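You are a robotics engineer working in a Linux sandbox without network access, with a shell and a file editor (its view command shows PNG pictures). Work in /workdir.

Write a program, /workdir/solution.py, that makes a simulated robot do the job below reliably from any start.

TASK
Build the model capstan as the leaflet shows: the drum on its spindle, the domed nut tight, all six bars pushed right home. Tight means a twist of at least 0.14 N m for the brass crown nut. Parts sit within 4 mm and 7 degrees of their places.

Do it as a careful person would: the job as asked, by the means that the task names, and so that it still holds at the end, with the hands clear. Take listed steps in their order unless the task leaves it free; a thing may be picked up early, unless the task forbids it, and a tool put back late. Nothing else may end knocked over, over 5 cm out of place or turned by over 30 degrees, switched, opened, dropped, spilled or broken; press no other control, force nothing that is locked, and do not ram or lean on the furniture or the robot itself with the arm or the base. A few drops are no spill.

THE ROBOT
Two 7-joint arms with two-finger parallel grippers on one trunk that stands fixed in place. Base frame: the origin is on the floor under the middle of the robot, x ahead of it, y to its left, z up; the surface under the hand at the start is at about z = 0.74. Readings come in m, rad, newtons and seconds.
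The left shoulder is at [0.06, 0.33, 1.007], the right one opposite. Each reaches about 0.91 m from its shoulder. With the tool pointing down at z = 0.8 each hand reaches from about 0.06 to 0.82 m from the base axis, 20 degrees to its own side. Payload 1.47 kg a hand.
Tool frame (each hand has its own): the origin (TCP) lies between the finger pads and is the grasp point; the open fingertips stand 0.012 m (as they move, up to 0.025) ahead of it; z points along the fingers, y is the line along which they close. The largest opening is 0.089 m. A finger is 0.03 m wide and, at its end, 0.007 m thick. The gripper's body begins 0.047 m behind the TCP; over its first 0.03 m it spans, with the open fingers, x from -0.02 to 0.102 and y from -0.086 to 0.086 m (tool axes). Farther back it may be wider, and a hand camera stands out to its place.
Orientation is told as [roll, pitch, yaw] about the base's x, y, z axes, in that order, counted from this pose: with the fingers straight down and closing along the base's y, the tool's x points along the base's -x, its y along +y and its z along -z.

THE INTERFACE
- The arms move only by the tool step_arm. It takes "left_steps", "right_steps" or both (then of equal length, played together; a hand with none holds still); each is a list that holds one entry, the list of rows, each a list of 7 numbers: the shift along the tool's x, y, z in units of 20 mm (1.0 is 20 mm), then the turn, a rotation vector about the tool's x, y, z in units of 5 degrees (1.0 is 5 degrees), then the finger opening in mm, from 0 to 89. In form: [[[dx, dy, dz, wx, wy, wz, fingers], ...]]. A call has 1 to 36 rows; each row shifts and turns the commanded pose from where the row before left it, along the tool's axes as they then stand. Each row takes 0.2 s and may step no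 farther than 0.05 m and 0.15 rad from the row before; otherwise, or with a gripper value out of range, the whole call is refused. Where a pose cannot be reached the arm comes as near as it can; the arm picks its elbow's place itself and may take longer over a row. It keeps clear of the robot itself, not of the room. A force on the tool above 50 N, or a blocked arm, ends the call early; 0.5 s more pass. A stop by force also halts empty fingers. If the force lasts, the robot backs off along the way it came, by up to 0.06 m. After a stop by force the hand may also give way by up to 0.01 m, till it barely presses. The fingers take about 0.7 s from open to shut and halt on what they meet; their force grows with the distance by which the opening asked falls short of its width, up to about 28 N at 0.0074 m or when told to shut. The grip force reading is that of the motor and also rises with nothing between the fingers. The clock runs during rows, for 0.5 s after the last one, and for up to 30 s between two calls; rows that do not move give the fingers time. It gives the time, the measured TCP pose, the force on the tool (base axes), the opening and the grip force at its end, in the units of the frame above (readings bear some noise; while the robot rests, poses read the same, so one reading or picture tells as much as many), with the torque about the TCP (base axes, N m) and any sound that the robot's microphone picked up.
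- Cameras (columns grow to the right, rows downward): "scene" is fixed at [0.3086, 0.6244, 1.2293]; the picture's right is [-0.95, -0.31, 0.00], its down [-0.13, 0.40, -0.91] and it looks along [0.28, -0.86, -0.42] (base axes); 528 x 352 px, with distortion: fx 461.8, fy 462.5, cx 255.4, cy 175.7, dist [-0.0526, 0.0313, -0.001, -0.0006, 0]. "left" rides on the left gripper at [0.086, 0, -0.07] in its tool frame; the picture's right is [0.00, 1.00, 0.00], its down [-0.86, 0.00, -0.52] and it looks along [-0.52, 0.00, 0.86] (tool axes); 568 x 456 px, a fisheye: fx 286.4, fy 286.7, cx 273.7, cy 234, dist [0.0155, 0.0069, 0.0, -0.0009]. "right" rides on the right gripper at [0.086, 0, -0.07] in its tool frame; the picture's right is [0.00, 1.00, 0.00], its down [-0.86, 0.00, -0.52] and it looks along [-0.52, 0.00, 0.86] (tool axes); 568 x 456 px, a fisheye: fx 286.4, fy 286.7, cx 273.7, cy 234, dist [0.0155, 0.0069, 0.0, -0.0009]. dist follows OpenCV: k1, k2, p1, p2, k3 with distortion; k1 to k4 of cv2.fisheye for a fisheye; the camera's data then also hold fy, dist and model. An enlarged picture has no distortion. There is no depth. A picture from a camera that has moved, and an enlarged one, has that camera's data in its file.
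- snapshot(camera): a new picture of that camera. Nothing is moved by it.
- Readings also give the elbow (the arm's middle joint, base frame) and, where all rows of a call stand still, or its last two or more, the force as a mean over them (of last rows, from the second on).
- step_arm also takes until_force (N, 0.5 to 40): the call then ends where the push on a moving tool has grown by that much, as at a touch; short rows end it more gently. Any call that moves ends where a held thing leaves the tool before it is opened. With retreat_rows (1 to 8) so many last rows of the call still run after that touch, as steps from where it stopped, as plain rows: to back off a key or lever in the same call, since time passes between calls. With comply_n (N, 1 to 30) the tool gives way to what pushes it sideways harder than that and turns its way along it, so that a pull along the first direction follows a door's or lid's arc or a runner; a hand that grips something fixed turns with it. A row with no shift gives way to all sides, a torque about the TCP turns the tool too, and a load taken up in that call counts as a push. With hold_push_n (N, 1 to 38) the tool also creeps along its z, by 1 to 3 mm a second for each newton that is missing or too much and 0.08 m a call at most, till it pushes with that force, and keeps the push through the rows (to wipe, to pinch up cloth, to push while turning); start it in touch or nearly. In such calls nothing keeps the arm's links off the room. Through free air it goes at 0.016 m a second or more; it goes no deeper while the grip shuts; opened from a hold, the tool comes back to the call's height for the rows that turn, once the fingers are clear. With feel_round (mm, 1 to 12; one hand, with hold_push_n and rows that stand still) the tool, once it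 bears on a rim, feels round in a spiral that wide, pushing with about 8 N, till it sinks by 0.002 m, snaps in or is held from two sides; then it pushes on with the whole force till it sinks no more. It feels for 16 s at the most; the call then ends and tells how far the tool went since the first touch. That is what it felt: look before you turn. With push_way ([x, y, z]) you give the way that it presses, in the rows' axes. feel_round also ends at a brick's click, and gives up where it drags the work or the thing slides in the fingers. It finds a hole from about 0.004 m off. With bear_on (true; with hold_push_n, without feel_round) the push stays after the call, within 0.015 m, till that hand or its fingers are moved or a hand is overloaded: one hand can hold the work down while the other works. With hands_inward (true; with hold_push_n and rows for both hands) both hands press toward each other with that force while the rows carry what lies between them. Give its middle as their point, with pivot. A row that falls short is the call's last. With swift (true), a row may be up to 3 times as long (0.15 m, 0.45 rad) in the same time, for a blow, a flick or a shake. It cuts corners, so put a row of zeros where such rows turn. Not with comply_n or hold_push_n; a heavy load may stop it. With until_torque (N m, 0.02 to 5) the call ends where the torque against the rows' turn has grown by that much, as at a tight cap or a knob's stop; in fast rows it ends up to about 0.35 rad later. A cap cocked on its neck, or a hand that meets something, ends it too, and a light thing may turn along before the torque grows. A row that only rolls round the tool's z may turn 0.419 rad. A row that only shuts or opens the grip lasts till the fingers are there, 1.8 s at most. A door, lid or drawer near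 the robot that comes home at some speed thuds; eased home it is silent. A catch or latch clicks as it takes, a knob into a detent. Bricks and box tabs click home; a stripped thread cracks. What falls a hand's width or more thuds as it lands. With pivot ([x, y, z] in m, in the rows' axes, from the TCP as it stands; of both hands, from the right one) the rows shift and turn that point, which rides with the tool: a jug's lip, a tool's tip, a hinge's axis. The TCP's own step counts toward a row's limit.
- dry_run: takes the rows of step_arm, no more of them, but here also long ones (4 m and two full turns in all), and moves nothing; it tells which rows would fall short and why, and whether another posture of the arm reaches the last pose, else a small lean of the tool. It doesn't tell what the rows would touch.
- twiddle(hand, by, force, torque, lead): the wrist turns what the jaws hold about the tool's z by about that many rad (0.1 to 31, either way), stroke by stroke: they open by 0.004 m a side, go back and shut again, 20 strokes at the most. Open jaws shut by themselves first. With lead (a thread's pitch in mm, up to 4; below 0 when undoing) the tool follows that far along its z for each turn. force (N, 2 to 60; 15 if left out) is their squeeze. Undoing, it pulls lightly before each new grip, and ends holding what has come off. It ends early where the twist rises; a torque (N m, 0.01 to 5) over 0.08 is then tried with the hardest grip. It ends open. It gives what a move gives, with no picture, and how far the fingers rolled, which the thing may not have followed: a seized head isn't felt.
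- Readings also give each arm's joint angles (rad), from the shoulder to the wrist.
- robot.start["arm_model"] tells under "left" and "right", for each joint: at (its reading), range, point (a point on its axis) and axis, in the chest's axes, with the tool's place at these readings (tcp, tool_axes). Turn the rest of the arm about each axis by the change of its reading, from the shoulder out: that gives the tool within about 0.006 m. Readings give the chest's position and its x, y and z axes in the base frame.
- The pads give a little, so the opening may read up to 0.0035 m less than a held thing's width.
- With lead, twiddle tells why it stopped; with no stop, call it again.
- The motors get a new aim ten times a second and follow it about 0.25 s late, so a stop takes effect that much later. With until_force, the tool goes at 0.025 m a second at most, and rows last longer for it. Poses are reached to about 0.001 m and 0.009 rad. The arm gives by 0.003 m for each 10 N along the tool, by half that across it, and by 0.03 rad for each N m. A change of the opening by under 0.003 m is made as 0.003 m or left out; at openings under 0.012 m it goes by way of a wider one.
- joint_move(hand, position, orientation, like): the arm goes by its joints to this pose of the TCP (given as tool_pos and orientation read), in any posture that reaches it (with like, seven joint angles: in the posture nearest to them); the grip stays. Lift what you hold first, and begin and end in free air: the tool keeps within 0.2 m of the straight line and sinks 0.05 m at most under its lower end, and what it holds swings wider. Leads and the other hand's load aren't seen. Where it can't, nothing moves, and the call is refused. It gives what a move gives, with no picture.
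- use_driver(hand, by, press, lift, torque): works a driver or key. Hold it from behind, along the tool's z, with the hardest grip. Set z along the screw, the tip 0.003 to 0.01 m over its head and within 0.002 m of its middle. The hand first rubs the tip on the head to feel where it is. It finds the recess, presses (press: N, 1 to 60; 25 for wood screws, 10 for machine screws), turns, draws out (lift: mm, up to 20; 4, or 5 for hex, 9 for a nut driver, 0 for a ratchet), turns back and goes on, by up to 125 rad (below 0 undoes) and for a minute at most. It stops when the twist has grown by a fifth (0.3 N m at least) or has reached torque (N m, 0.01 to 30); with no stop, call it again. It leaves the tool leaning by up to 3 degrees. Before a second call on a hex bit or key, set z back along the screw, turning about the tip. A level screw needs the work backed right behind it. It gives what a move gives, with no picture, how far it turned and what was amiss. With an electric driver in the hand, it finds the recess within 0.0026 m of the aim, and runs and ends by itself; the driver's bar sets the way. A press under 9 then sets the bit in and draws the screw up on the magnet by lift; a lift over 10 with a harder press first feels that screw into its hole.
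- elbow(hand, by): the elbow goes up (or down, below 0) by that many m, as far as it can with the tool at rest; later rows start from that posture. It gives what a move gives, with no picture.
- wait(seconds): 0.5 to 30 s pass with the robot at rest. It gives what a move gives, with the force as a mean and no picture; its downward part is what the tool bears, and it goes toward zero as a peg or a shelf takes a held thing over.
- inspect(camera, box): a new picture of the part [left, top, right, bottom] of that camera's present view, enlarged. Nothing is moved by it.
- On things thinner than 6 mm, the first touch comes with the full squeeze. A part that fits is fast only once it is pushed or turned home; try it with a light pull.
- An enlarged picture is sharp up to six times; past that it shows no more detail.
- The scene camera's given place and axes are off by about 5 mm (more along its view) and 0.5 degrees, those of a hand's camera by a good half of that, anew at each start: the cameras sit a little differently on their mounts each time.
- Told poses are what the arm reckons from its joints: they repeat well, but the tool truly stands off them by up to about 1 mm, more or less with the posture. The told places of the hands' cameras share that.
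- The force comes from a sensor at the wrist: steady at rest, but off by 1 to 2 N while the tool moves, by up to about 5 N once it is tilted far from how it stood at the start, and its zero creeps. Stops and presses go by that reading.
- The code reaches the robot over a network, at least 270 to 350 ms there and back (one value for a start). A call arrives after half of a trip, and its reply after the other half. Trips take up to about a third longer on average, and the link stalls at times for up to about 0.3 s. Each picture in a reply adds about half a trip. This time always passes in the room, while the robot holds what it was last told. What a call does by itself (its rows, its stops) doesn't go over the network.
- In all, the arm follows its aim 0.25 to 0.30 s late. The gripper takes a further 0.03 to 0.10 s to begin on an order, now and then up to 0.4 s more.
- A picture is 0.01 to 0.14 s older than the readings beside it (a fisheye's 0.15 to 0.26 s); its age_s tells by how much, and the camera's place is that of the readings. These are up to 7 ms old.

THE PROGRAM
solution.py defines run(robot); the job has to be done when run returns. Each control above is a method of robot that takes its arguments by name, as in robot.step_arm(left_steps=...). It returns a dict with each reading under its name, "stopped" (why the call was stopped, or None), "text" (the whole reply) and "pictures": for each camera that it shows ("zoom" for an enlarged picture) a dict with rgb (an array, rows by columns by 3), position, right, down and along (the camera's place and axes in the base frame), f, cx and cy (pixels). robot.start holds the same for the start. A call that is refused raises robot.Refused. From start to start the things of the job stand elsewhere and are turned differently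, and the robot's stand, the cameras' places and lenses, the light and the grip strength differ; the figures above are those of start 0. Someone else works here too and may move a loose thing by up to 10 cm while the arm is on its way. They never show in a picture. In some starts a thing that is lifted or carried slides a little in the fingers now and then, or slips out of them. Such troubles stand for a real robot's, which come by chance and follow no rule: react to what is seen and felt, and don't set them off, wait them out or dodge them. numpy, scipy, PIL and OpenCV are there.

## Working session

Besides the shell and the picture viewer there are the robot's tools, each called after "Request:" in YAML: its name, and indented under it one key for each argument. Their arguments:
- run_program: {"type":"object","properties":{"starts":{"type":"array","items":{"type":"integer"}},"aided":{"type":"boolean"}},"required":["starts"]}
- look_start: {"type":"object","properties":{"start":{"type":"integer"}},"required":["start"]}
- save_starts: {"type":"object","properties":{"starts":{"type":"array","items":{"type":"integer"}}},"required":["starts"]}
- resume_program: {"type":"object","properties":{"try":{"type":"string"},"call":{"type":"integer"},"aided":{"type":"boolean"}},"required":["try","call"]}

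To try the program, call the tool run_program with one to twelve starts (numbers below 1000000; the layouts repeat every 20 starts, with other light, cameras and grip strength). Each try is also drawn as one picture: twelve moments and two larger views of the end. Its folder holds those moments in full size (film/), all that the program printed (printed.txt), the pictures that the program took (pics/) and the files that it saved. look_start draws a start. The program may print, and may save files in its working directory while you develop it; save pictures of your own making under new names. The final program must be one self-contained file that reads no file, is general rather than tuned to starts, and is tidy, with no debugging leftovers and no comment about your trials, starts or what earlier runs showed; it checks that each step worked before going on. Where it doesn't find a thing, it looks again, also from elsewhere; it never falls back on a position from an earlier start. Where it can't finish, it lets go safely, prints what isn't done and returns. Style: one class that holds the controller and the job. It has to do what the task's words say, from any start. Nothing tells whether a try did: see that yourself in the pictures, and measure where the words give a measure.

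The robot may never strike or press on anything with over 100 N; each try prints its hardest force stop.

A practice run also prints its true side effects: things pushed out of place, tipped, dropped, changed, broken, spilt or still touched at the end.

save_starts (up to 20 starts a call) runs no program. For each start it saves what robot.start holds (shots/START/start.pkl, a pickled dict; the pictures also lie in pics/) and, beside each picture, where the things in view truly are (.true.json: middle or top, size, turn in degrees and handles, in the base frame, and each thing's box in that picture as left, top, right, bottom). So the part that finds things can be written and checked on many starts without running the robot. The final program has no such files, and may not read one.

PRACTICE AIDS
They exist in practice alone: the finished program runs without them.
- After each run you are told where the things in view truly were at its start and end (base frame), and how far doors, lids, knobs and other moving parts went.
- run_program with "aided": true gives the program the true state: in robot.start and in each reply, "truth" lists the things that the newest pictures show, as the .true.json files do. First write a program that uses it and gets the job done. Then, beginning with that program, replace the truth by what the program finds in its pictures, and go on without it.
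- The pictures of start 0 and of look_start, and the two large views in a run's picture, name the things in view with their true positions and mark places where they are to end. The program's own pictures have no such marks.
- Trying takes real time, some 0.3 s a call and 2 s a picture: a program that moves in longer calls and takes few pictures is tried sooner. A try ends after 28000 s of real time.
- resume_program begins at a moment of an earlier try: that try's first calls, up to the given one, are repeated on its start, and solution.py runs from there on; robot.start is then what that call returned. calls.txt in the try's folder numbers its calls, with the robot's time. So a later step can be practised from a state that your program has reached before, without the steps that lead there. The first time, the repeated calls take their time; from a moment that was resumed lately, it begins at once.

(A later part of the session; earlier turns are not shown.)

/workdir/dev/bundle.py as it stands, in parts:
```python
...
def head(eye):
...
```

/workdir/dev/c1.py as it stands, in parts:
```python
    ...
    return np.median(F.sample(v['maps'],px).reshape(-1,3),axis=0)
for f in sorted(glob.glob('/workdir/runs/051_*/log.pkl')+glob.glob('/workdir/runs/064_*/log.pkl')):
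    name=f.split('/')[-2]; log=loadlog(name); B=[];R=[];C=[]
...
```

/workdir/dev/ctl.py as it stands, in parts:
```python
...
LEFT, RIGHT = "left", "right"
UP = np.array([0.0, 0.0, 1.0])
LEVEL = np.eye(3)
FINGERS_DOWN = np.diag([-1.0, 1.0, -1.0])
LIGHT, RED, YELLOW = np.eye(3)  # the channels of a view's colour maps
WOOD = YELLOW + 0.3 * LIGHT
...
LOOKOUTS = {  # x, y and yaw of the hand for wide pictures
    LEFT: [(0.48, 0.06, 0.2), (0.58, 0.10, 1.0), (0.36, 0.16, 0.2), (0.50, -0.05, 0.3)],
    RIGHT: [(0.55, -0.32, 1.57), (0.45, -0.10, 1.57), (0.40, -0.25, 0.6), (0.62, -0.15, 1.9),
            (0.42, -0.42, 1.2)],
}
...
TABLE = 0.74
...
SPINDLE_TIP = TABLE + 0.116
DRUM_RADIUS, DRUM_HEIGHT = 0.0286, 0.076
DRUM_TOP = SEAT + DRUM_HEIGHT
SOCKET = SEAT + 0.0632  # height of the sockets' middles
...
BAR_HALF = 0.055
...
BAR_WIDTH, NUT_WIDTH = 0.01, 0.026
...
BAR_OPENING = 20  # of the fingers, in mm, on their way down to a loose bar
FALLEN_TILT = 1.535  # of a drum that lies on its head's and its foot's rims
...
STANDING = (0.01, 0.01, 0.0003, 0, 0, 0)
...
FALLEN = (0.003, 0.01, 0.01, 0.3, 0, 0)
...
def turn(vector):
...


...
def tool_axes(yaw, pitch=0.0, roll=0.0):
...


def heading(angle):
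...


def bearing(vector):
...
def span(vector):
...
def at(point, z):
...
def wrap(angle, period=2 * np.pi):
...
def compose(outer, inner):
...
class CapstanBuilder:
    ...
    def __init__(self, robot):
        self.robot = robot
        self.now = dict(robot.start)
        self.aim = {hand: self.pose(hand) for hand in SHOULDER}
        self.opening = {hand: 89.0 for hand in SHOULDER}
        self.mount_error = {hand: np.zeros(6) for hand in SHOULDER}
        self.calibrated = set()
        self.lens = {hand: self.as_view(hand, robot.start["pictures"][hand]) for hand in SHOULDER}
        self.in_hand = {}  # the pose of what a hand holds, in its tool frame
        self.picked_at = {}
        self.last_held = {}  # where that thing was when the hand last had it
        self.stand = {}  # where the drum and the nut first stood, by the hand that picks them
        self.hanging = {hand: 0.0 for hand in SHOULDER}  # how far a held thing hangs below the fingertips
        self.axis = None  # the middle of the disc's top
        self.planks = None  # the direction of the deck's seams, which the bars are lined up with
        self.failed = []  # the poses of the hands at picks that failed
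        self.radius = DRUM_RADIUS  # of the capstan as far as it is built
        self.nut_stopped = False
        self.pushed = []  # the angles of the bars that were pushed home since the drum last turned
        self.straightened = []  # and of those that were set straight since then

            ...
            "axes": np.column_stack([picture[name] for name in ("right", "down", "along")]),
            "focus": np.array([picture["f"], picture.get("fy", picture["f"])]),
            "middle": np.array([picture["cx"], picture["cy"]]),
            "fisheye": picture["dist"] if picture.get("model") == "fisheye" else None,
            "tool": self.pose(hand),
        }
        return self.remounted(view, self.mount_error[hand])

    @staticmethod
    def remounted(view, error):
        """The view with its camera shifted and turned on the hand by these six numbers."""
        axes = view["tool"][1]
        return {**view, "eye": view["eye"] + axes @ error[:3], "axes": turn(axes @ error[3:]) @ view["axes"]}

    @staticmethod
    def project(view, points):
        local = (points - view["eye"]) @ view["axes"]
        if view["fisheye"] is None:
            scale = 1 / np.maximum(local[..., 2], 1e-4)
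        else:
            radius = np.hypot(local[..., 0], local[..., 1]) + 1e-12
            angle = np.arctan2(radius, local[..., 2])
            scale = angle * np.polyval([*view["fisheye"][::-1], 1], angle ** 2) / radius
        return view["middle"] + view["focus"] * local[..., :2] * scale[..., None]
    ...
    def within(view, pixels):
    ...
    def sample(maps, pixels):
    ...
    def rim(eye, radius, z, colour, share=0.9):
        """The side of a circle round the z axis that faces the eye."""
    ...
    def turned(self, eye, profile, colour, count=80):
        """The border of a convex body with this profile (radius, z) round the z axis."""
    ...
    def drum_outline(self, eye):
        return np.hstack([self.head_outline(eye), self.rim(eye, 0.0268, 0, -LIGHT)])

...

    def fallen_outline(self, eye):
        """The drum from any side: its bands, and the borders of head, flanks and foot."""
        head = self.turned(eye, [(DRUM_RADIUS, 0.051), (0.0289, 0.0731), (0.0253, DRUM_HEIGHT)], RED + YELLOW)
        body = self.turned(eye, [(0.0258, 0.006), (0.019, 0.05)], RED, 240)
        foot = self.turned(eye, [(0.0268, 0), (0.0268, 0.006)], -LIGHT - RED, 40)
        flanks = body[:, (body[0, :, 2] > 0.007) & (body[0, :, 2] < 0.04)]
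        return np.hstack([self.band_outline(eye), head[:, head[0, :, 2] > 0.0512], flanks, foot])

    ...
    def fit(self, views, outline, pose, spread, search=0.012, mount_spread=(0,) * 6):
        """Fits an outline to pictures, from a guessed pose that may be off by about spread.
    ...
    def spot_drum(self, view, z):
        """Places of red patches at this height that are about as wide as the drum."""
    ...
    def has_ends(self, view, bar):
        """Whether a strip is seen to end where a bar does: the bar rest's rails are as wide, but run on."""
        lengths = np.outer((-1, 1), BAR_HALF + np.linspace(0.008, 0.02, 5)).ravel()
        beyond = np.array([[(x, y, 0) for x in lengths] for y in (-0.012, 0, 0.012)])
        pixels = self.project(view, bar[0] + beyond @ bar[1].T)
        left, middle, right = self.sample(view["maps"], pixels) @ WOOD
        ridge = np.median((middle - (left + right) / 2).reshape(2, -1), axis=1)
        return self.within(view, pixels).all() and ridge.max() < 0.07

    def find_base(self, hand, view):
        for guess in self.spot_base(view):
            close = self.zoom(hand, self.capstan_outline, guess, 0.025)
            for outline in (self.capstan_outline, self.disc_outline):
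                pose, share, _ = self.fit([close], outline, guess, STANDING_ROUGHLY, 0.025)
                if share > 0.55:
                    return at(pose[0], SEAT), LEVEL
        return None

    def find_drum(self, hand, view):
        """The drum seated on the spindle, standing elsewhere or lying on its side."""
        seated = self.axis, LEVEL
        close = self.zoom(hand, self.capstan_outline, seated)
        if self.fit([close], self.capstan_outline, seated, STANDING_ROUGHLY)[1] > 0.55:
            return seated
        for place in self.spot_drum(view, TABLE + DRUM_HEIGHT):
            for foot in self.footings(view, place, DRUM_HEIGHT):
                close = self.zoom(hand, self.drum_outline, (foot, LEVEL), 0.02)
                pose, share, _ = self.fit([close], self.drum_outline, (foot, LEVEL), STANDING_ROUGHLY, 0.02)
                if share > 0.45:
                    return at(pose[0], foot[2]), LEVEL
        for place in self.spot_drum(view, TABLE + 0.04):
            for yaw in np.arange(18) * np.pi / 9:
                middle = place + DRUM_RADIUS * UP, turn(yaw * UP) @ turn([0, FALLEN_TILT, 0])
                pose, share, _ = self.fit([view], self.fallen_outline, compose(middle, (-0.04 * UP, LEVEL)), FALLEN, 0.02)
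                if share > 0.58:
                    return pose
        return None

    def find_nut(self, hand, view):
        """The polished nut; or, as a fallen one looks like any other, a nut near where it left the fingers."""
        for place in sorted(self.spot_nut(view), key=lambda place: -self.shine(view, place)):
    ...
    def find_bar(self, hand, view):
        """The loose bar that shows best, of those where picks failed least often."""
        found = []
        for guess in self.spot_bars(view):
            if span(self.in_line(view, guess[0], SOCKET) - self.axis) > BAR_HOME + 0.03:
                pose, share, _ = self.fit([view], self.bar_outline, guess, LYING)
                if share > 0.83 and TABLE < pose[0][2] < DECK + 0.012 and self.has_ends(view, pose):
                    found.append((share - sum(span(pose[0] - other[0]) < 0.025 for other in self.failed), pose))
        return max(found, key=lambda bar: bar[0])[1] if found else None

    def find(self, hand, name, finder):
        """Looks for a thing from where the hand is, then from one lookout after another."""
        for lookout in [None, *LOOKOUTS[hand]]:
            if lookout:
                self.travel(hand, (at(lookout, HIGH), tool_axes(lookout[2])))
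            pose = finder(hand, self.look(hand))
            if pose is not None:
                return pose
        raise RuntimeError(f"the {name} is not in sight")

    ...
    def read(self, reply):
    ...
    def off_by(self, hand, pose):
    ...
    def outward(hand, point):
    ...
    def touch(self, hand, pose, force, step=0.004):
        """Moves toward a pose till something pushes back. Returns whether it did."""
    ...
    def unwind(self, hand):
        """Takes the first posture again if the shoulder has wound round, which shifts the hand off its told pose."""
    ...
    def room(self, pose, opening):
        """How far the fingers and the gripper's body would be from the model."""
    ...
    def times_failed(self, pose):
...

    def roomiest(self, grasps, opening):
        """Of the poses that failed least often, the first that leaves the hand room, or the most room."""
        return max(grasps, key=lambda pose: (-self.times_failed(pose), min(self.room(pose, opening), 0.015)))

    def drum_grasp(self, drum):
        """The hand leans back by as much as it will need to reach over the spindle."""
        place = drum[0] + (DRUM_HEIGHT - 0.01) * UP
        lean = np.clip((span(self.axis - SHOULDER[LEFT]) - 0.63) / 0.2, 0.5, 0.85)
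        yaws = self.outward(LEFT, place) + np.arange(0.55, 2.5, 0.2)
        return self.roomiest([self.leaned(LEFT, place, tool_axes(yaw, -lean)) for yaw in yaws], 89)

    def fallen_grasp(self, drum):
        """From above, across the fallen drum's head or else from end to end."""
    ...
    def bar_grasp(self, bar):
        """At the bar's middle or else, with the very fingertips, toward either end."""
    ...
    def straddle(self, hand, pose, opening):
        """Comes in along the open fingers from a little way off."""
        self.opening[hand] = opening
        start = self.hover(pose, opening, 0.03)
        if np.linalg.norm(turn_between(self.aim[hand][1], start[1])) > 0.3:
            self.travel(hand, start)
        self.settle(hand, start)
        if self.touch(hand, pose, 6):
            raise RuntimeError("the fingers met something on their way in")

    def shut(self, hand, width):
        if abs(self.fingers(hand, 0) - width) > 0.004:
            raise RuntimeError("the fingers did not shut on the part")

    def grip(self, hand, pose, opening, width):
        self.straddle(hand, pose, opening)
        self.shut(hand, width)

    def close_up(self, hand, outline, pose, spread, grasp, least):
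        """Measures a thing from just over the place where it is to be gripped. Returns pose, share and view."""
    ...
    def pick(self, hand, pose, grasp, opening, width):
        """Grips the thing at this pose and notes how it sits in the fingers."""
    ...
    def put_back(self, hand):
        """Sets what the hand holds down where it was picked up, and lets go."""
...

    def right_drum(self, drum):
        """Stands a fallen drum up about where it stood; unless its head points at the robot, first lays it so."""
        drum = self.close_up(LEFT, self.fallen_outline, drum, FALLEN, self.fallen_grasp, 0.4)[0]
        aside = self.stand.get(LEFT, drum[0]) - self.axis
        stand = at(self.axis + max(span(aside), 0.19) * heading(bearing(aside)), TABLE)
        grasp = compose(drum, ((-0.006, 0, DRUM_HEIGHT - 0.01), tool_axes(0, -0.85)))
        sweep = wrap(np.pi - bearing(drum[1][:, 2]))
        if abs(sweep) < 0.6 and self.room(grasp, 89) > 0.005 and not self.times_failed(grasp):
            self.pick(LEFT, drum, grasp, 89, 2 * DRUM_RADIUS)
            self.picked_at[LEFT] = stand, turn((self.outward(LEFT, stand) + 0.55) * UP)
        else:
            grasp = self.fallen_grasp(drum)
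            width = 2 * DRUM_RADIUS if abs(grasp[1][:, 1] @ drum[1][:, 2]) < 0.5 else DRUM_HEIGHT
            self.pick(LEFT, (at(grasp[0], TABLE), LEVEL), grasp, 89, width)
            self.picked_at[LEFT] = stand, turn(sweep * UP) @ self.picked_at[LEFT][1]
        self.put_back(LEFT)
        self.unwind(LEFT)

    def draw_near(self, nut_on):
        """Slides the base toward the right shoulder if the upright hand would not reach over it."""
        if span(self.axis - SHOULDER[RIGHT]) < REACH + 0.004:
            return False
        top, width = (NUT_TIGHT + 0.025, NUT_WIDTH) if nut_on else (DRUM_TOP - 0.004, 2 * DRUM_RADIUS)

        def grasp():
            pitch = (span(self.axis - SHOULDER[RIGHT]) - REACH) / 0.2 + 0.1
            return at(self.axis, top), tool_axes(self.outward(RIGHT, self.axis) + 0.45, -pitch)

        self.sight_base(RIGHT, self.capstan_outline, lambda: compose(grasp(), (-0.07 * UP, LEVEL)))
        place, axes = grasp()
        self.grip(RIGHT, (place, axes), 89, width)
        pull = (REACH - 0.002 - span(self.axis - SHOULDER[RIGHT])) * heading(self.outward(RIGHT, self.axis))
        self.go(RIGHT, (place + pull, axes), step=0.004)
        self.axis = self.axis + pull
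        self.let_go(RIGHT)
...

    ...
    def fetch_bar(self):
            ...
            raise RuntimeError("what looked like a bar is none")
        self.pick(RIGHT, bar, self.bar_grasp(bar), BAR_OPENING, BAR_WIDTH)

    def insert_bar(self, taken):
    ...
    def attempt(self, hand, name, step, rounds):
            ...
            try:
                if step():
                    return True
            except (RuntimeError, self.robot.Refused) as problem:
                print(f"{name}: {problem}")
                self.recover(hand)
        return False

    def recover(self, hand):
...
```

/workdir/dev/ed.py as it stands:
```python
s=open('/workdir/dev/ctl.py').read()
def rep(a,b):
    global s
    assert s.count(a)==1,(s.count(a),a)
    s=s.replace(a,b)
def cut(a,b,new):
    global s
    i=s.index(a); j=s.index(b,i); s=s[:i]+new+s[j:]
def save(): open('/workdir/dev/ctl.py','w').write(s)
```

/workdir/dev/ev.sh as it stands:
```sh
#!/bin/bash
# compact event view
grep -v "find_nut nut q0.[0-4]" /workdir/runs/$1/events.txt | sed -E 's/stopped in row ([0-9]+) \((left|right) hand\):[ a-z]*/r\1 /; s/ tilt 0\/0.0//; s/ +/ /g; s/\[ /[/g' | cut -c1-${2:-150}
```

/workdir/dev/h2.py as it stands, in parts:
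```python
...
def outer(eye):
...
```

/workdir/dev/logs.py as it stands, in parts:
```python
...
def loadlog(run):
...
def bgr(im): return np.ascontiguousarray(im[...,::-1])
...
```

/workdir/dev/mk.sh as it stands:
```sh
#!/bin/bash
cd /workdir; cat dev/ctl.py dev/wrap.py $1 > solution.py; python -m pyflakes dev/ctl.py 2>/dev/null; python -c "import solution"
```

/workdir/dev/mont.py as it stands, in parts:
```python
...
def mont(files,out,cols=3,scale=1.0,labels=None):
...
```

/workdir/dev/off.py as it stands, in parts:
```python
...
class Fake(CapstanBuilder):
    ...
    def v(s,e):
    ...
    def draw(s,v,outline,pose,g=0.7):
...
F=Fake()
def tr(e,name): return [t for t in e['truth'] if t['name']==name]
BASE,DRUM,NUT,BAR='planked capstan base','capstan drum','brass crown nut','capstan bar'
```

View /workdir/dev/a.png

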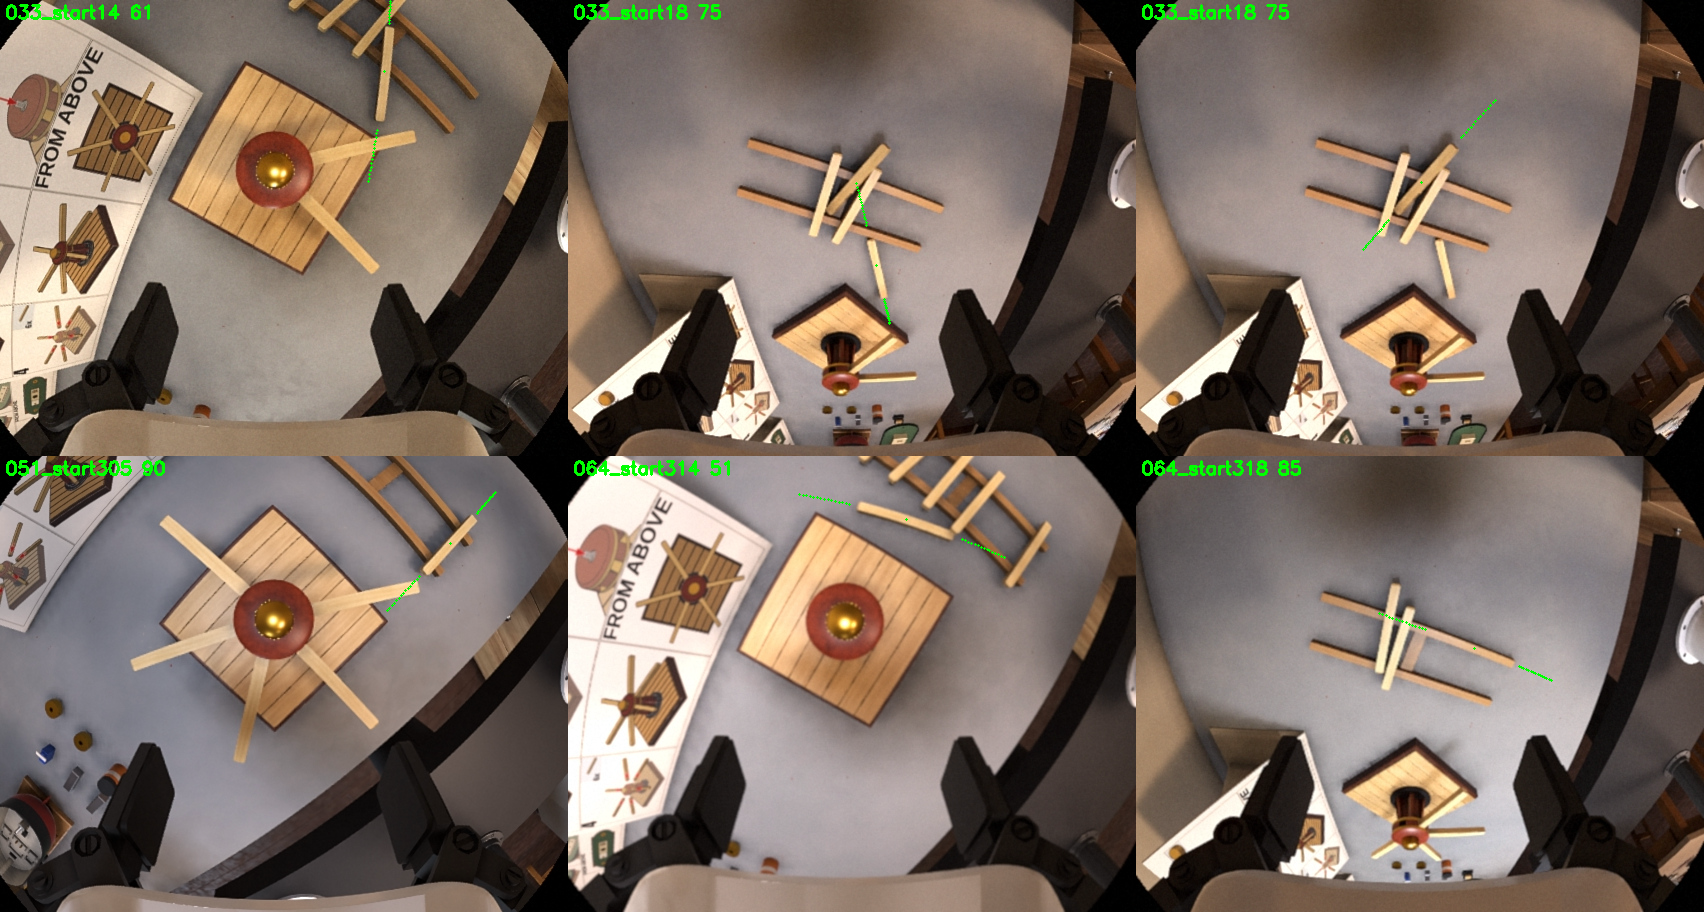

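```bash
cd /workdir/dev; cat > u1.py <<'E'
from off import *
log=loadlog('064_start311'); ims=[];lab=[]
for n in (28,33,38,42,46,53,37,44):
    e=log[n]; F.mount_error['left']=e['error']; v=F.v(e); t=tr(e,DRUM)
    c=np.array(t[0]['centre']) if t else np.array([0.5,0.077,0.778])
    if v['fisheye'] is not None:
        print(n,[[p[:2].round(3).tolist() for p in F.spot_drum(v,TABLE+z)] for z in (0.076,0.04,0.025)])
    p,q,_=F.fit([v],F.fallen_outline,(at(c,TABLE+DRUM_HEIGHT)+[0.006,-0.006,0],FINGERS_DOWN),STANDING,0.02); print('  ',p[0].round(4),round(q,2),c)
    im=F.draw(v,F.fallen_outline,p)
    if v['fisheye'] is not None:
        u=np.int32(F.project(v,c[None])[0]); raw=np.pad(bgr(e['pic']['rgb']),((90,90),(90,90),(0,0)))[u[1]:u[1]+180,u[0]:u[0]+180]; im=cv2.resize(raw,(450,450),interpolation=cv2.INTER_CUBIC)
    ims.append(cv2.resize(im,(450,450))); lab.append('%d q%.2f'%(n,q))
mont(ims,'a.png',4,1,lab)
E
python u1.py
```

```text
28 [[[0.58, 0.322], [0.786, -0.104], [0.764, -0.216]], [[0.586, 0.364], [0.798, -0.268], [0.822, -0.138]], [[0.58, 0.378], [0.812, -0.29], [0.842, -0.158]]]
   [0.4992 0.0823 0.816 ] 0.21 [0.5   0.077 0.778]
33 [[[0.532, 0.326], [0.756, -0.222], [0.478, 0.07]], [[0.55, 0.366], [0.806, -0.262], [0.49, 0.072]], [[0.56, 0.378], [0.826, -0.278], [0.494, 0.074]]]
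   [0.5005 0.0768 0.816 ] 0.45 [0.5   0.077 0.778]
38 [[[0.578, 0.32], [0.784, -0.106]], [[0.584, 0.36], [0.82, -0.124]], [[0.586, 0.378], [0.834, -0.132]]]
   [0.5004 0.0766 0.816 ] 0.62 [0.5   0.077 0.778]
42 [[[0.454, 0.088], [0.748, -0.218]], [[0.478, 0.082], [0.814, -0.27]], [[0.488, 0.08], [0.842, -0.29]]]
   [0.5004 0.0756 0.816 ] 0.63 [0.5   0.077 0.778]
46 [[[0.54, 0.306], [0.486, 0.046], [0.756, -0.236]], [[0.492, 0.06], [0.556, 0.36], [0.804, -0.254]], [[0.494, 0.066], [0.562, 0.376], [0.824, -0.262]]]
   [0.5009 0.0774 0.816 ] 0.49 [0.5   0.077 0.778]
53 [[[0.532, 0.326], [0.756, -0.222], [0.48, 0.068]], [[0.55, 0.366], [0.806, -0.262], [0.49, 0.072]], [[0.56, 0.378], [0.826, -0.278], [0.494, 0.074]]]
   [0.5011 0.0764 0.816 ] 0.5 [0.5   0.077 0.778]
   [0.5001 0.0771 0.816 ] 0.57 [0.5   0.077 0.778]
   [0.5001 0.0769 0.816 ] 0.65 [0.5   0.077 0.778]
```

View /workdir/dev/a.png

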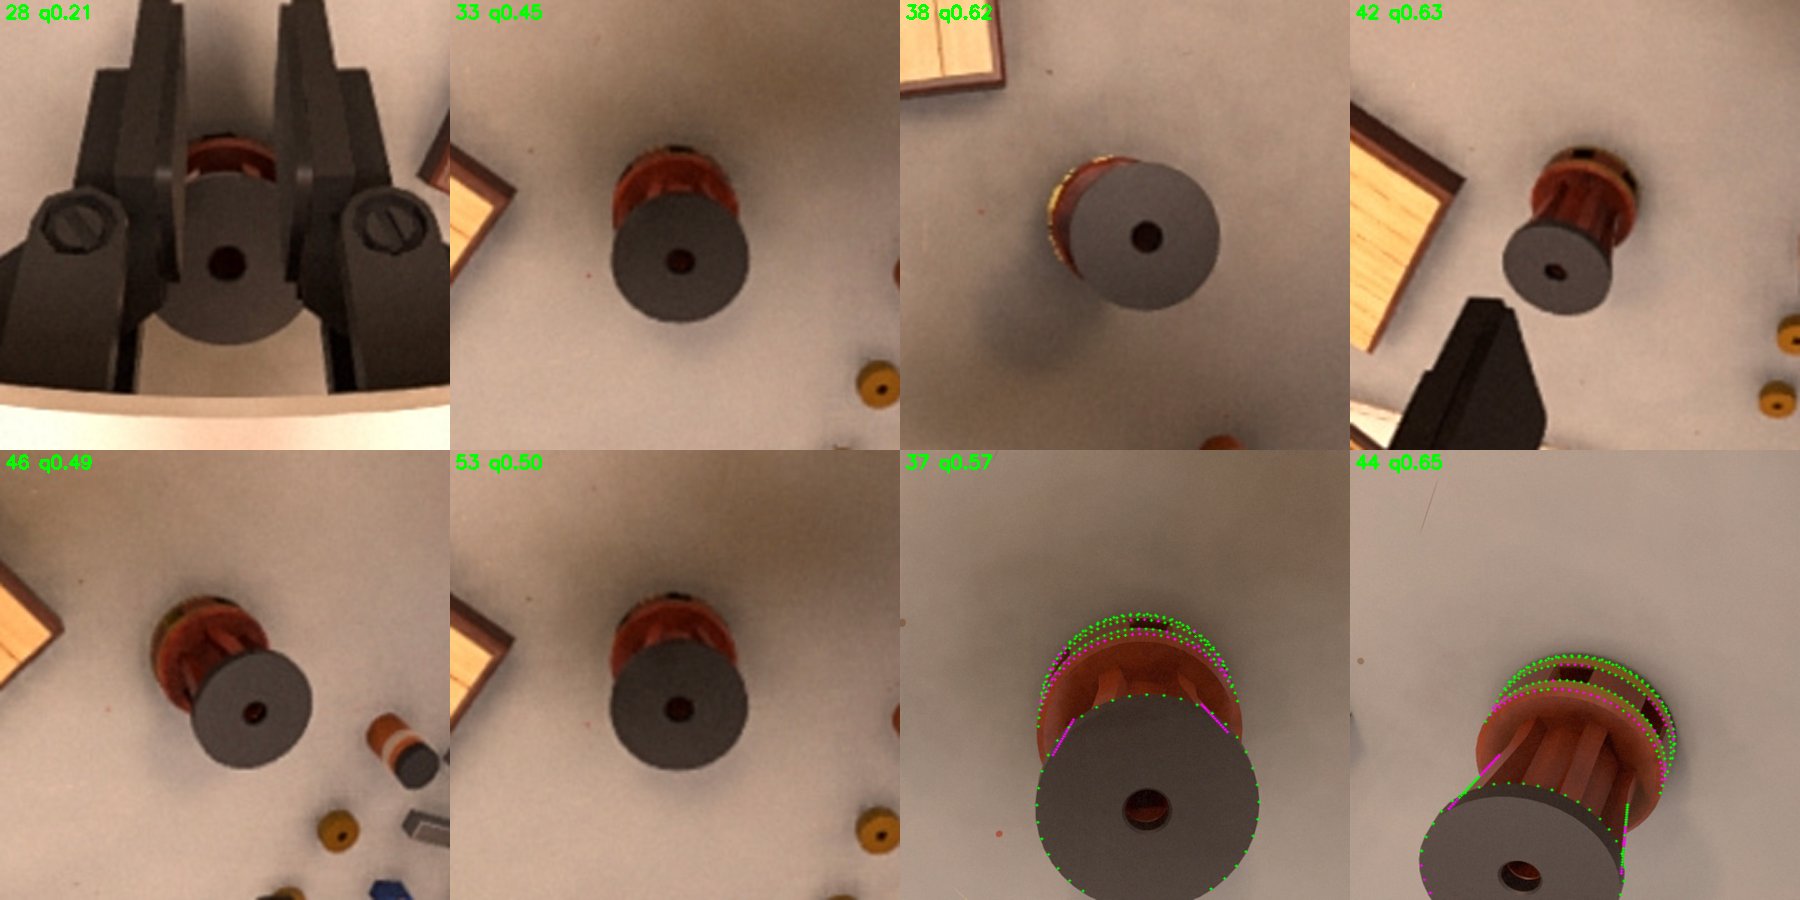

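```bash
cd /workdir/dev; python - <<'E'
from ed import *
rep('''DRUM_RADIUS, DRUM_HEIGHT = 0.0286, 0.076
''','''DRUM_RADIUS, FOOT_RADIUS, DRUM_HEIGHT = 0.0286, 0.0268, 0.076
''')
rep('self.rim(eye, 0.0268, 0, -LIGHT)','self.rim(eye, FOOT_RADIUS, 0, -LIGHT)')
rep('''    def fallen_outline(self, eye):
''','''    def foot_outline(self, eye):
        return self.turned(eye, [(FOOT_RADIUS, 0), (FOOT_RADIUS, 0.006)], -LIGHT - RED, 40)

    def upturned_outline(self, eye):
        """The drum standing on its head, with the dark bore in its foot."""
        return np.hstack([self.foot_outline(eye), self.turned(eye, [(0.0055, 0)], -LIGHT, 20)])

    def fallen_outline(self, eye):
''')
rep('''        foot = self.turned(eye, [(0.0268, 0), (0.0268, 0.006)], -LIGHT - RED, 40)
''','')
rep('head[:, head[0, :, 2] > 0.0512], flanks, foot])','head[:, head[0, :, 2] > 0.0512], flanks, self.foot_outline(eye)])')
save()
E
cat > u2.py <<'E'
from off import *
import glob
res=[]
for f in ['064_start311']+[g.split('/')[-2] for g in sorted(glob.glob('/workdir/runs/051_*/log.pkl')+glob.glob('/workdir/runs/04[0-9]_*/log.pkl'))]:
    log=loadlog(f)
    for n,e in enumerate(log[:70]):
        if e['hand']!='left' or e['tag']!='findW' or not e['truth']: continue
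        F.mount_error['left']=e['error']; v=F.v(e); t=tr(e,DRUM)
        for place in F.spot_drum(v,TABLE+0.04):
            p,q,_=F.fit([v],F.upturned_outline,(place+DRUM_HEIGHT*UP,FINGERS_DOWN),STANDING,0.025)
            true=bool(t) and t[0]['tilt']>170 and span(p[0]-t[0]['centre'])<0.006
            near=bool(t) and t[0]['tilt']>170 and span(place-t[0]['centre'])<0.04
            res.append((true,near,round(q,2),f,n,p[0].round(3).tolist()))
print([r[2:5] for r in res if r[0]]); print([r[2:5] for r in res if r[1] and not r[0]]); print(len(res),sorted([r[2:] for r in res if not r[0]])[::-1][:6])
E
python u2.py
```

```text
[(np.float64(1.0), '064_start311', 33), (np.float64(1.0), '064_start311', 42), (np.float64(1.0), '064_start311', 46), (np.float64(1.0), '064_start311', 51), (np.float64(1.0), '064_start311', 53), (np.float64(1.0), '064_start311', 58), (np.float64(1.0), '064_start311', 67)]
[]
504 [(np.float64(0.75), '042_start5', 2, [0.709, -0.058, 0.816]), (np.float64(0.72), '043_start5', 2, [0.709, -0.058, 0.816]), (np.float64(0.61), '051_start303', 11, [0.425, 0.218, 0.816]), (np.float64(0.61), '046_start14', 49, [0.672, -0.081, 0.816]), (np.float64(0.61), '045_start4', 10, [0.703, 0.039, 0.816]), (np.float64(0.59), '064_start311', 46, [0.555, 0.36, 0.816])]
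```

```bash
cd /workdir/dev; python - <<'E'
from ed import *
rep('''        """The drum seated on the spindle, standing elsewhere or lying on its side."""''','''        """The drum seated on the spindle, standing elsewhere, upturned or lying on its side."""''')
rep('''        for place in self.spot_drum(view, TABLE + 0.04):
            for yaw in np.arange(18) * np.pi / 9:
                middle = place + DRUM_RADIUS * UP, turn(yaw * UP) @ turn([0, FALLEN_TILT, 0])
                pose, share, _ = self.fit([view], self.fallen_outline, compose(middle, (-0.04 * UP, LEVEL)), FALLEN, 0.02)
                if share > 0.58:
''','''        for place in self.spot_drum(view, TABLE + 0.04):
            guess = place + DRUM_HEIGHT * UP, FINGERS_DOWN
            pose, share, _ = self.fit([view], self.upturned_outline, guess, STANDING, 0.025)
            if share > 0.85:
                return pose
            for yaw in np.arange(18) * np.pi / 9:
                guess = self.lying_drum(place, yaw)
                pose, share, _ = self.fit([view], self.fallen_outline, guess, FALLEN, 0.02)
                if share > 0.58:
''')
rep('''    def find_base(self, hand, view):
''','''    @staticmethod
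    def lying_drum(place, yaw):
        """The pose of a drum on its side, with its middle over this place on the table."""
        middle = place + DRUM_RADIUS * UP, turn(yaw * UP) @ turn([0, FALLEN_TILT, 0])
        return compose(middle, (-0.04 * UP, LEVEL))

    def find_base(self, hand, view):
''')
cut('''        lengths = np.outer((-1, 1), BAR_HALF + np.linspace(0.008, 0.02, 5)).ravel()''','''    @staticmethod
    def lying_drum''','''        for lengths in np.outer((-1, 1), BAR_HALF + np.arange(0.008, 0.068, 0.002)):
            beyond = np.array([[(x, y, 0) for x in lengths] for y in (-0.012, 0, 0.012)])
            pixels = self.project(view, bar[0] + beyond @ bar[1].T)
            left, middle, right = self.sample(view["maps"], pixels) @ WOOD
            seen = self.within(view, pixels).all(0)
            if not seen[:7].all() or np.percentile((middle - np.maximum(left, right))[seen], 65) > 0.06:
                return False
        return True

''')
rep('if share > 0.83 and TABLE < pose[0][2]','if share > 0.76 and TABLE < pose[0][2]')
rep('''        """Looks for a thing from where the hand is, then from one lookout after another."""
        for lookout in [None, *LOOKOUTS[hand]]:
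''','''        """Looks for a thing from where the hand is, then from the lookouts; after mishaps, in another order."""
        lookouts = [None, *LOOKOUTS[hand]]
        first = max(self.mishaps - 1, 0) % len(lookouts)
        for lookout in lookouts[first:] + lookouts[:first]:
''')
rep('''        self.failed = []  # the poses of the hands at picks that failed
''','''        self.failed = []  # the poses of the hands at picks that failed
        self.mishaps = 0  # how many rounds in a row have gone wrong
''')
rep('''                if step():
                    return True
            except (RuntimeError, self.robot.Refused) as problem:
                print(f"{name}: {problem}")
                self.recover(hand)
''','''                built, self.mishaps = step(), 0
                if built:
                    return True
            except (RuntimeError, self.robot.Refused) as problem:
                print(f"{name}: {problem}")
                self.mishaps += 1
                self.recover(hand)
''')
rep('''        """The hand leans back by as much as it will need to reach over the spindle."""
        place = drum[0] + (DRUM_HEIGHT - 0.01) * UP
''','''        """By a standing drum's upper end. The hand leans back as it will need to reach over the spindle."""
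        place = drum[0] + DRUM_HEIGHT / 2 * drum[1][:, 2] + (DRUM_HEIGHT / 2 - 0.01) * UP
''')
cut('''    def right_drum(self, drum):''','''    def draw_near(''','''    def right_drum(self, drum):
        """Brings a fallen drum a step nearer to standing, and sets it down about where it stood.

        From its head it is laid on its side, then swung round with its head to the robot, then stood up.
        """
        upturned = drum[1][2, 2] < -0.5
        sighting = ((self.upturned_outline, drum, STANDING, self.drum_grasp) if upturned
                    else (self.fallen_outline, drum, FALLEN, self.fallen_grasp))
        drum = self.close_up(LEFT, *sighting, 0.4)[0]
        aside = self.stand.get(LEFT, drum[0]) - self.axis
        stand = at(self.axis + max(span(aside), 0.19) * heading(bearing(aside)), TABLE)
        grasp = compose(drum, ((-0.006, 0, DRUM_HEIGHT - 0.01), tool_axes(0, -0.85)))
        sweep = wrap(np.pi - bearing(drum[1][:, 2]))
        if upturned:
            self.pick(LEFT, (at(drum[0], TABLE), LEVEL), self.drum_grasp(drum), 89, 2 * FOOT_RADIUS)
            self.picked_at[LEFT] = self.lying_drum(stand, np.pi)
        elif abs(sweep) < 0.6 and self.room(grasp, 89) > 0.005 and not self.times_failed(grasp):
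            self.pick(LEFT, drum, grasp, 89, 2 * DRUM_RADIUS)
            self.picked_at[LEFT] = stand, turn((self.outward(LEFT, stand) + 0.55) * UP)
        else:
            grasp = self.fallen_grasp(drum)
            width = 2 * DRUM_RADIUS if abs(grasp[1][:, 1] @ drum[1][:, 2]) < 0.5 else DRUM_HEIGHT
            self.pick(LEFT, (at(grasp[0], TABLE), LEVEL), grasp, 89, width)
            self.picked_at[LEFT] = stand, turn(sweep * UP) @ self.picked_at[LEFT][1]
        self.put_back(LEFT)
        self.unwind(LEFT)

''')
save()
E
grep -n "" ../runs/064_start311/calls.txt | sed -n '75,100p' | cut -c1-110; grep -n "step_arm\|snapshot" ../runs/064_start318/calls.txt | awk 'NR>215 && NR<260' | cut -c1-90 | head -5; grep -n " 7[23][0-9]\.[0-9]" ../runs/064_start318/calls.txt | cut -c1-100 | head
```

```text
75:75 127.3 s step_arm
76:76 127.7 s snapshot
77:77 128.2 s inspect
78:78 128.7 s inspect
79:79 129.3 s inspect
80:80 134.6 s step_arm
81:81 134.9 s snapshot
82:82 135.4 s inspect
83:83 136.0 s inspect
84:84 136.6 s inspect
85:85 141.9 s step_arm
86:86 142.2 s snapshot
87:87 142.7 s inspect
88:88 143.3 s inspect
89:89 143.8 s inspect
90:90 144.4 s inspect
91:91 148.9 s step_arm
92:92 150.8 s joint_move
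93:93 151.1 s snapshot
94:94 151.7 s inspect
95:95 152.2 s snapshot
96:96 152.7 s inspect
97:97 153.4 s inspect
98:98 153.9 s inspect
99:99 154.5 s inspect
100:100 157.7 s step_arm
289:289 743.8 s step_arm
290:290 746.9 s step_arm
291:291 749.7 s step_arm
293:293 756.3 s step_arm
296:296 757.8 s snapshot
277:277 723.3 s step_arm
278:278 723.6 s inspect
279:279 724.1 s inspect
280:280 724.7 s snapshot
281:281 731.1 s step_arm
282:282 731.4 s snapshot
283:283 735.8 s step_arm
284:284 736.0 s inspect
285:285 737.7 s step_arm
286:286 738.9 s step_arm
```

```bash
cd /workdir/dev; python - <<'E'
from ed import *
rep('''        if self.touch(hand, pose, 6):
            raise RuntimeError("the fingers met something on their way in")
''','''        if self.touch(hand, pose, 6):
            if opening == BAR_OPENING and self.room(pose, opening) > 0.005 and self.off_by(hand, pose) > 0.005:
                self.part_bars()
            raise RuntimeError("the fingers met something on their way in")

    def part_bars(self):
        """A fingertip that has come down on a neighbouring bar draws it aside, opening under a light push."""
        rows = [[0.0] * 6 + [BAR_OPENING + 4.0 * (row // 4)] for row in range(36)]
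        self.read(self.robot.step_arm(right_steps=[rows], hold_push_n=3))
        self.opening[RIGHT] = rows[-1][-1]
''')
save()
E
cd ..; echo "LIMIT=8" > dev/probe.py; dev/mk.sh dev/probe.py
```

```text
(no output)
```

Request:
resume_program:
  try: "064_start318"
  call: 280
  aided: true

```text
start 318: the program ran to its end; ended at 1074 s after 137 calls; force stops 0; side effects: none; picture: runs/065_start318/film.png
truly, at the start (base frame, m): planked capstan base middle [0.55, -0.005, 0.798], turned 132.0 degrees; capstan drum middle [0.497, 0.207, 0.778], turned -108.0 degrees; capstan bar middle [0.45, -0.228, 0.757], turned -108.0 degrees; capstan bar middle [0.489, -0.242, 0.757], turned -113.0 degrees; capstan bar middle [0.529, -0.257, 0.757], turned -109.0 degrees; capstan bar middle [0.568, -0.271, 0.757], turned -107.0 degrees; capstan bar middle [0.608, -0.285, 0.757], turned -112.0 degrees; capstan bar middle [0.647, -0.3, 0.757], turned -110.0 degrees; brass crown nut middle [0.381, 0.064, 0.748], turned 153.0 degrees; bar rest middle [0.548, -0.264, 0.746], turned -110.0 degrees; orange funnel middle [0.458, 0.31, 0.761], turned -90.0 degrees; brass thumb nut middle [0.523, 0.31, 0.748], turned 90.0 degrees; brass thumb nut middle [0.585, 0.31, 0.748], turned 90.0 degrees; capstan leaflet middle [0.806, 0.08, 0.873], turned -89.0 degrees; ballast bar middle [0.453, 0.385, 0.748], turned -93.0 degrees; ballast bar middle [0.503, 0.385, 0.748], turned -87.0 degrees
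truly, at the end (base frame, m): planked capstan base middle [0.551, -0.005, 0.798], turned 132.0 degrees; capstan drum middle [0.552, -0.005, 0.807], turned -6.0 degrees; capstan bar middle [0.522, 0.055, 0.83], turned 117.0 degrees; capstan bar middle [0.589, 0.05, 0.83], turned 57.0 degrees; capstan bar middle [0.512, -0.058, 0.83], turned -127.0 degrees; capstan bar middle [0.567, -0.27, 0.757], turned -104.0 degrees; capstan bar middle [0.486, 0.002, 0.83], turned 174.0 degrees; capstan bar middle [0.579, -0.296, 0.757], turned -102.0 degrees; brass crown nut middle [0.551, -0.005, 0.854], turned 135.0 degrees; bar rest middle [0.549, -0.264, 0.746], turned -110.0 degrees; towing winch middle [0.391, 0.385, 0.753], turned -96.0 degrees; ballast bar middle [0.453, 0.385, 0.748], turned -93.0 degrees; orange funnel middle [0.458, 0.31, 0.761], turned -90.0 degrees; ballast bar middle [0.503, 0.385, 0.748], turned -87.0 degrees; green tugboat deck middle [0.361, 0.612, 0.754], turned -90.0 degrees; blue rudder servo middle [0.558, 0.385, 0.754], turned -80.0 degrees
six bars home: the fingers met something on their way in
six bars home: the fingers met something on their way in
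six bars home: the fingers met something on their way in
six bars home: the fingers met something on their way in
six bars home: the fingers met something on their way in
six bars home: the fingers met something on their way in
six bars home: the fingers met something on their way in
six bars home: what looked like a bar is none
dev limit
```

```bash
cd /workdir; dev/ev.sh 065_start318 260 | grep "PROBLEM\|close_up\|straddle\|fetch_bar\|> " | cut -c1-240| sed -n '3,40p'; cd dev; python - <<'E'
from off import *
log=loadlog('065_start318'); print([n for n,e in enumerate(log) if e['tag']=='close_up'])
E
```

```text
 803.1 #19 close_up bar q0.86 [0.5792 -0.2971 0.7577] err [1.1 -0.4 -0.7] tilt 90/0.3 
 803.1 straddle [0.579 -0.297 0.773] swing 1.30 room 104.0
 807.2 > touch r7 [0.5797, -0.2973, 0.7872] [0.1, -0.9, 0.5]
 815.2 PROBLEM the fingers met something on their way in ['mount_bars', 'fetch_bar', 'pick', 'grip', 'straddle', 'straddle'] [0.5795, -0.2976, 0.7805] [0.005, 0.002, 1.365] [0.155, 0.445, -0.096, 2.032, 0.065, 0.672, 1.794] 
 836.2 #24 close_up bar q0.91 [0.5667 -0.2718 0.7581] err [0.9 0.1 -1.1] tilt 0/0.2 
 836.2 straddle [0.567 -0.272 0.773] swing 1.18 room 91.9
 844.1 > touch r7 [0.5673, -0.2723, 0.7868] [-1.1, -1.0, 1.9]
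 852.5 PROBLEM the fingers met something on their way in ['mount_bars', 'fetch_bar', 'pick', 'grip', 'straddle', 'straddle'] [0.5673, -0.2721, 0.7824] [-0.005, -0.002, 1.3] [0.222, 0.412, -0.11, 2.084, 0.073, 0.644, 1.904] 
 872.0 #28 close_up bar q0.92 [0.5784 -0.2969 0.7579] err [1. 0.4 -0.9] tilt 90/0.3 
 872.0 straddle [0.575 -0.314 0.778] swing 1.33 room 119.6
 879.9 > touch r8 [0.5742, -0.3143, 0.7871] [0.0, -1.0, 0.9]
 888.1 PROBLEM the fingers met something on their way in ['mount_bars', 'fetch_bar', 'pick', 'grip', 'straddle', 'straddle'] [0.574, -0.314, 0.7756] [0.001, 0.0, 1.361] [0.188, 0.442, -0.162, 2.061, 0.117, 0.648, 1.73] 
 912.7 #33 close_up bar q0.92 [0.566 -0.271 0.758] err [1. -0.2 -1. ] tilt 0/0.3 
 912.7 straddle [0.562 -0.288 0.778] swing 1.25 room 105.7
 918.3 > touch r8 [0.5621, -0.2882, 0.787] [-0.9, -0.8, 2.0]
 927.2 PROBLEM the fingers met something on their way in ['mount_bars', 'fetch_bar', 'pick', 'grip', 'straddle', 'straddle'] [0.5616, -0.2885, 0.7762] [0.0, -0.002, 1.332] [0.33, 0.419, -0.251, 2.108, 0.175, 0.632, 1.77] 
 949.0 #37 close_up bar q0.92 [0.5665 -0.2707 0.7574] err [0.8 0.4 -0.4] tilt 0/0.1 
 949.0 straddle [0.571 -0.253 0.777] swing 1.19 room 76.7
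 953.3 > touch r8 [0.5711, -0.2526, 0.7871] [-1.1, -0.9, 2.3]
 962.2 PROBLEM the fingers met something on their way in ['mount_bars', 'fetch_bar', 'pick', 'grip', 'straddle', 'straddle'] [0.5712, -0.253, 0.7825] [-0.001, 0.004, 1.335] [0.604, 0.476, -0.469, 2.044, 0.325, 0.693, 1.731] 
 989.6 #41 close_up bar q0.90 [0.5673 -0.2708 0.758 ] err [-0.7 0.5 -1. ] tilt 0/0.2 
 989.6 straddle [0.567 -0.271 0.773] swing 4.36 room 30.5
 995.0 > touch r7 [0.5681, -0.2706, 0.7869] [-1.0, -0.9, 2.2]
1003.0 PROBLEM the fingers met something on their way in ['mount_bars', 'fetch_bar', 'pick', 'grip', 'straddle', 'straddle'] [0.5667, -0.2709, 0.7781] [0.005, -0.003, -1.808] [-0.182, 0.438, 0.307, 2.08, -0.223, 0.649, -1.058] 
1027.1 #45 close_up bar q0.74 [0.5785 -0.2965 0.7576] err [0.6 0.4 -0.6] tilt 90/0.2 
1027.1 #45 fetch_bar bar q0.87 [0.5786 -0.2965 0.758 ] err [0.6 0.3 -1. ] tilt 90/1.1 
1027.1 straddle [0.582 -0.279 0.778] swing 1.26 room 94.4
1035.2 > touch r8 [0.5817, -0.2788, 0.787] [0.1, -0.5, 1.3]
1043.6 PROBLEM the fingers met something on their way in ['mount_bars', 'fetch_bar', 'pick', 'grip', 'straddle', 'straddle'] [0.5813, -0.2786, 0.777] [0.001, 0.004, 1.365] [0.099, 0.459, 0.0, 2.021, -0.005, 0.663, 1.88] 
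1071.2 #50 close_up bar q0.65 [0.5789 -0.2965 0.7578] err [-0.5 0. -0.8] tilt 90/0.2 
1071.2 #50 fetch_bar bar q0.82 [0.579 -0.2965 0.7583] err [-0.5 0.1 -1.3] tilt 90/1.0 
1071.2 #50 fetch_bar bar q0.88 [0.5797 -0.2946 0.7547] err [1.5 0.4 2.3] tilt 90/9.3 
1071.2 #50 fetch_bar bar q0.84 [0.5792 -0.2963 0.7599] err [-0.2 0.2 -2.9] tilt 90/2.6 
1071.2 #50 fetch_bar bar q0.60 [0.5791 -0.2947 0.7529] err [1.3 -0.2 4.1] tilt 90/7.5 
1071.2 #50 fetch_bar bar q0.82 [0.5785 -0.2991 0.7597] err [-3.1 0.1 -2.7] tilt 90/5.1 
1071.2 PROBLEM what looked like a bar is none ['mount_bars', 'fetch_bar'] [0.5791, -0.2993, 0.8245] [-0.004, 0.0, -1.789] [-0.04, 0.356, 0.105, 2.018, -0.051, 0.773, -1.26] 2.11 times; it has an f, cx and cy of its own
[19, 24, 28, 33, 37, 41, 45, 50]
```

```bash
cd /workdir/dev; python - <<'E'
from ed import *
cut('''            if opening == BAR_OPENING and self.room(pose''','''    def shut(self''','''            raise RuntimeError("the fingers met something on their way in")

''')
rep('''found.append((share - sum(span(pose[0] - other[0]) < 0.025 for other in self.failed), pose))''','''found.append((share - self.failures_near(pose), pose))''')
rep('''    def roomiest(self''','''    def failures_near(self, pose):
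        return sum(span(pose[0] - other[0]) < 0.025 for other in self.failed)

    def roomiest(self''')
rep('''        self.pick(RIGHT, bar, self.bar_grasp(bar), BAR_OPENING, BAR_WIDTH)
''','''        grasp = self.bar_grasp(bar)
        if self.failures_near(bar) > 1 and bar[0][2] > TABLE + 0.015:
            self.clear_flanks(bar, grasp)
        self.pick(RIGHT, bar, grasp, BAR_OPENING, BAR_WIDTH)

    def clear_flanks(self, bar, grasp):
        """Runs the fingers along a crowded bar from beyond its end, over the rails, pushing its neighbour off."""
        z, along = bar[0][2] + 0.0225, heading(bearing(bar[1][:, 0]))
        start = self.roomiest([(at(bar[0] + shift * along, z), grasp[1]) for shift in (0.1, -0.1)], BAR_OPENING)
        self.failed.append(start)
        self.straddle(RIGHT, start, BAR_OPENING)
        self.touch(RIGHT, (at(grasp[0], z), grasp[1]), 3)
''')
save()
E
cd ..; echo "LIMIT=8" > dev/probe.py; dev/mk.sh dev/probe.py
```

```text
(no output)
```

Request:
resume_program:
  try: "064_start318"
  call: 280
  aided: true

```text
start 318: the program ran to its end; ended at 1189 s after 222 calls; force stops 0; side effects: none; picture: runs/066_start318/film.png
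truly, at the start (base frame, m): planked capstan base middle [0.55, -0.005, 0.798], turned 132.0 degrees; capstan drum middle [0.497, 0.207, 0.778], turned -108.0 degrees; capstan bar middle [0.45, -0.228, 0.757], turned -108.0 degrees; capstan bar middle [0.489, -0.242, 0.757], turned -113.0 degrees; capstan bar middle [0.529, -0.257, 0.757], turned -109.0 degrees; capstan bar middle [0.568, -0.271, 0.757], turned -107.0 degrees; capstan bar middle [0.608, -0.285, 0.757], turned -112.0 degrees; capstan bar middle [0.647, -0.3, 0.757], turned -110.0 degrees; brass crown nut middle [0.381, 0.064, 0.748], turned 153.0 degrees; bar rest middle [0.548, -0.264, 0.746], turned -110.0 degrees; orange funnel middle [0.458, 0.31, 0.761], turned -90.0 degrees; brass thumb nut middle [0.523, 0.31, 0.748], turned 90.0 degrees; brass thumb nut middle [0.585, 0.31, 0.748], turned 90.0 degrees; capstan leaflet middle [0.806, 0.08, 0.873], turned -89.0 degrees; ballast bar middle [0.453, 0.385, 0.748], turned -93.0 degrees; ballast bar middle [0.503, 0.385, 0.748], turned -87.0 degrees
truly, at the end (base frame, m): planked capstan base middle [0.554, -0.003, 0.798], turned 132.0 degrees; capstan drum middle [0.555, -0.003, 0.807], turned -104.0 degrees; capstan bar middle [0.619, 0.016, 0.83], turned 17.0 degrees; capstan bar middle [0.603, -0.049, 0.83], turned -44.0 degrees; capstan bar middle [0.506, 0.043, 0.83], turned 137.0 degrees; capstan bar middle [0.49, -0.021, 0.83], turned -165.0 degrees; capstan bar middle [0.57, 0.062, 0.83], turned 77.0 degrees; capstan bar middle [0.539, -0.067, 0.83], turned -104.0 degrees; brass crown nut middle [0.554, -0.003, 0.854], turned 135.0 degrees; towing winch middle [0.391, 0.385, 0.753], turned -96.0 degrees; bar rest middle [0.549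, -0.264, 0.746], turned -110.0 degrees; ballast bar middle [0.453, 0.385, 0.748], turned -93.0 degrees; orange funnel middle [0.458, 0.31, 0.761], turned -90.0 degrees; ballast bar middle [0.503, 0.385, 0.748], turned -87.0 degrees; green tugboat deck middle [0.361, 0.612, 0.754], turned -90.0 degrees; brass thumb nut middle [0.523, 0.31, 0.748], turned 90.0 degrees
six bars home: the fingers met something on their way in
six bars home: the fingers met something on their way in
six bars home: the fingers met something on their way in
six bars home: the fingers met something on their way in
the capstan is built
```

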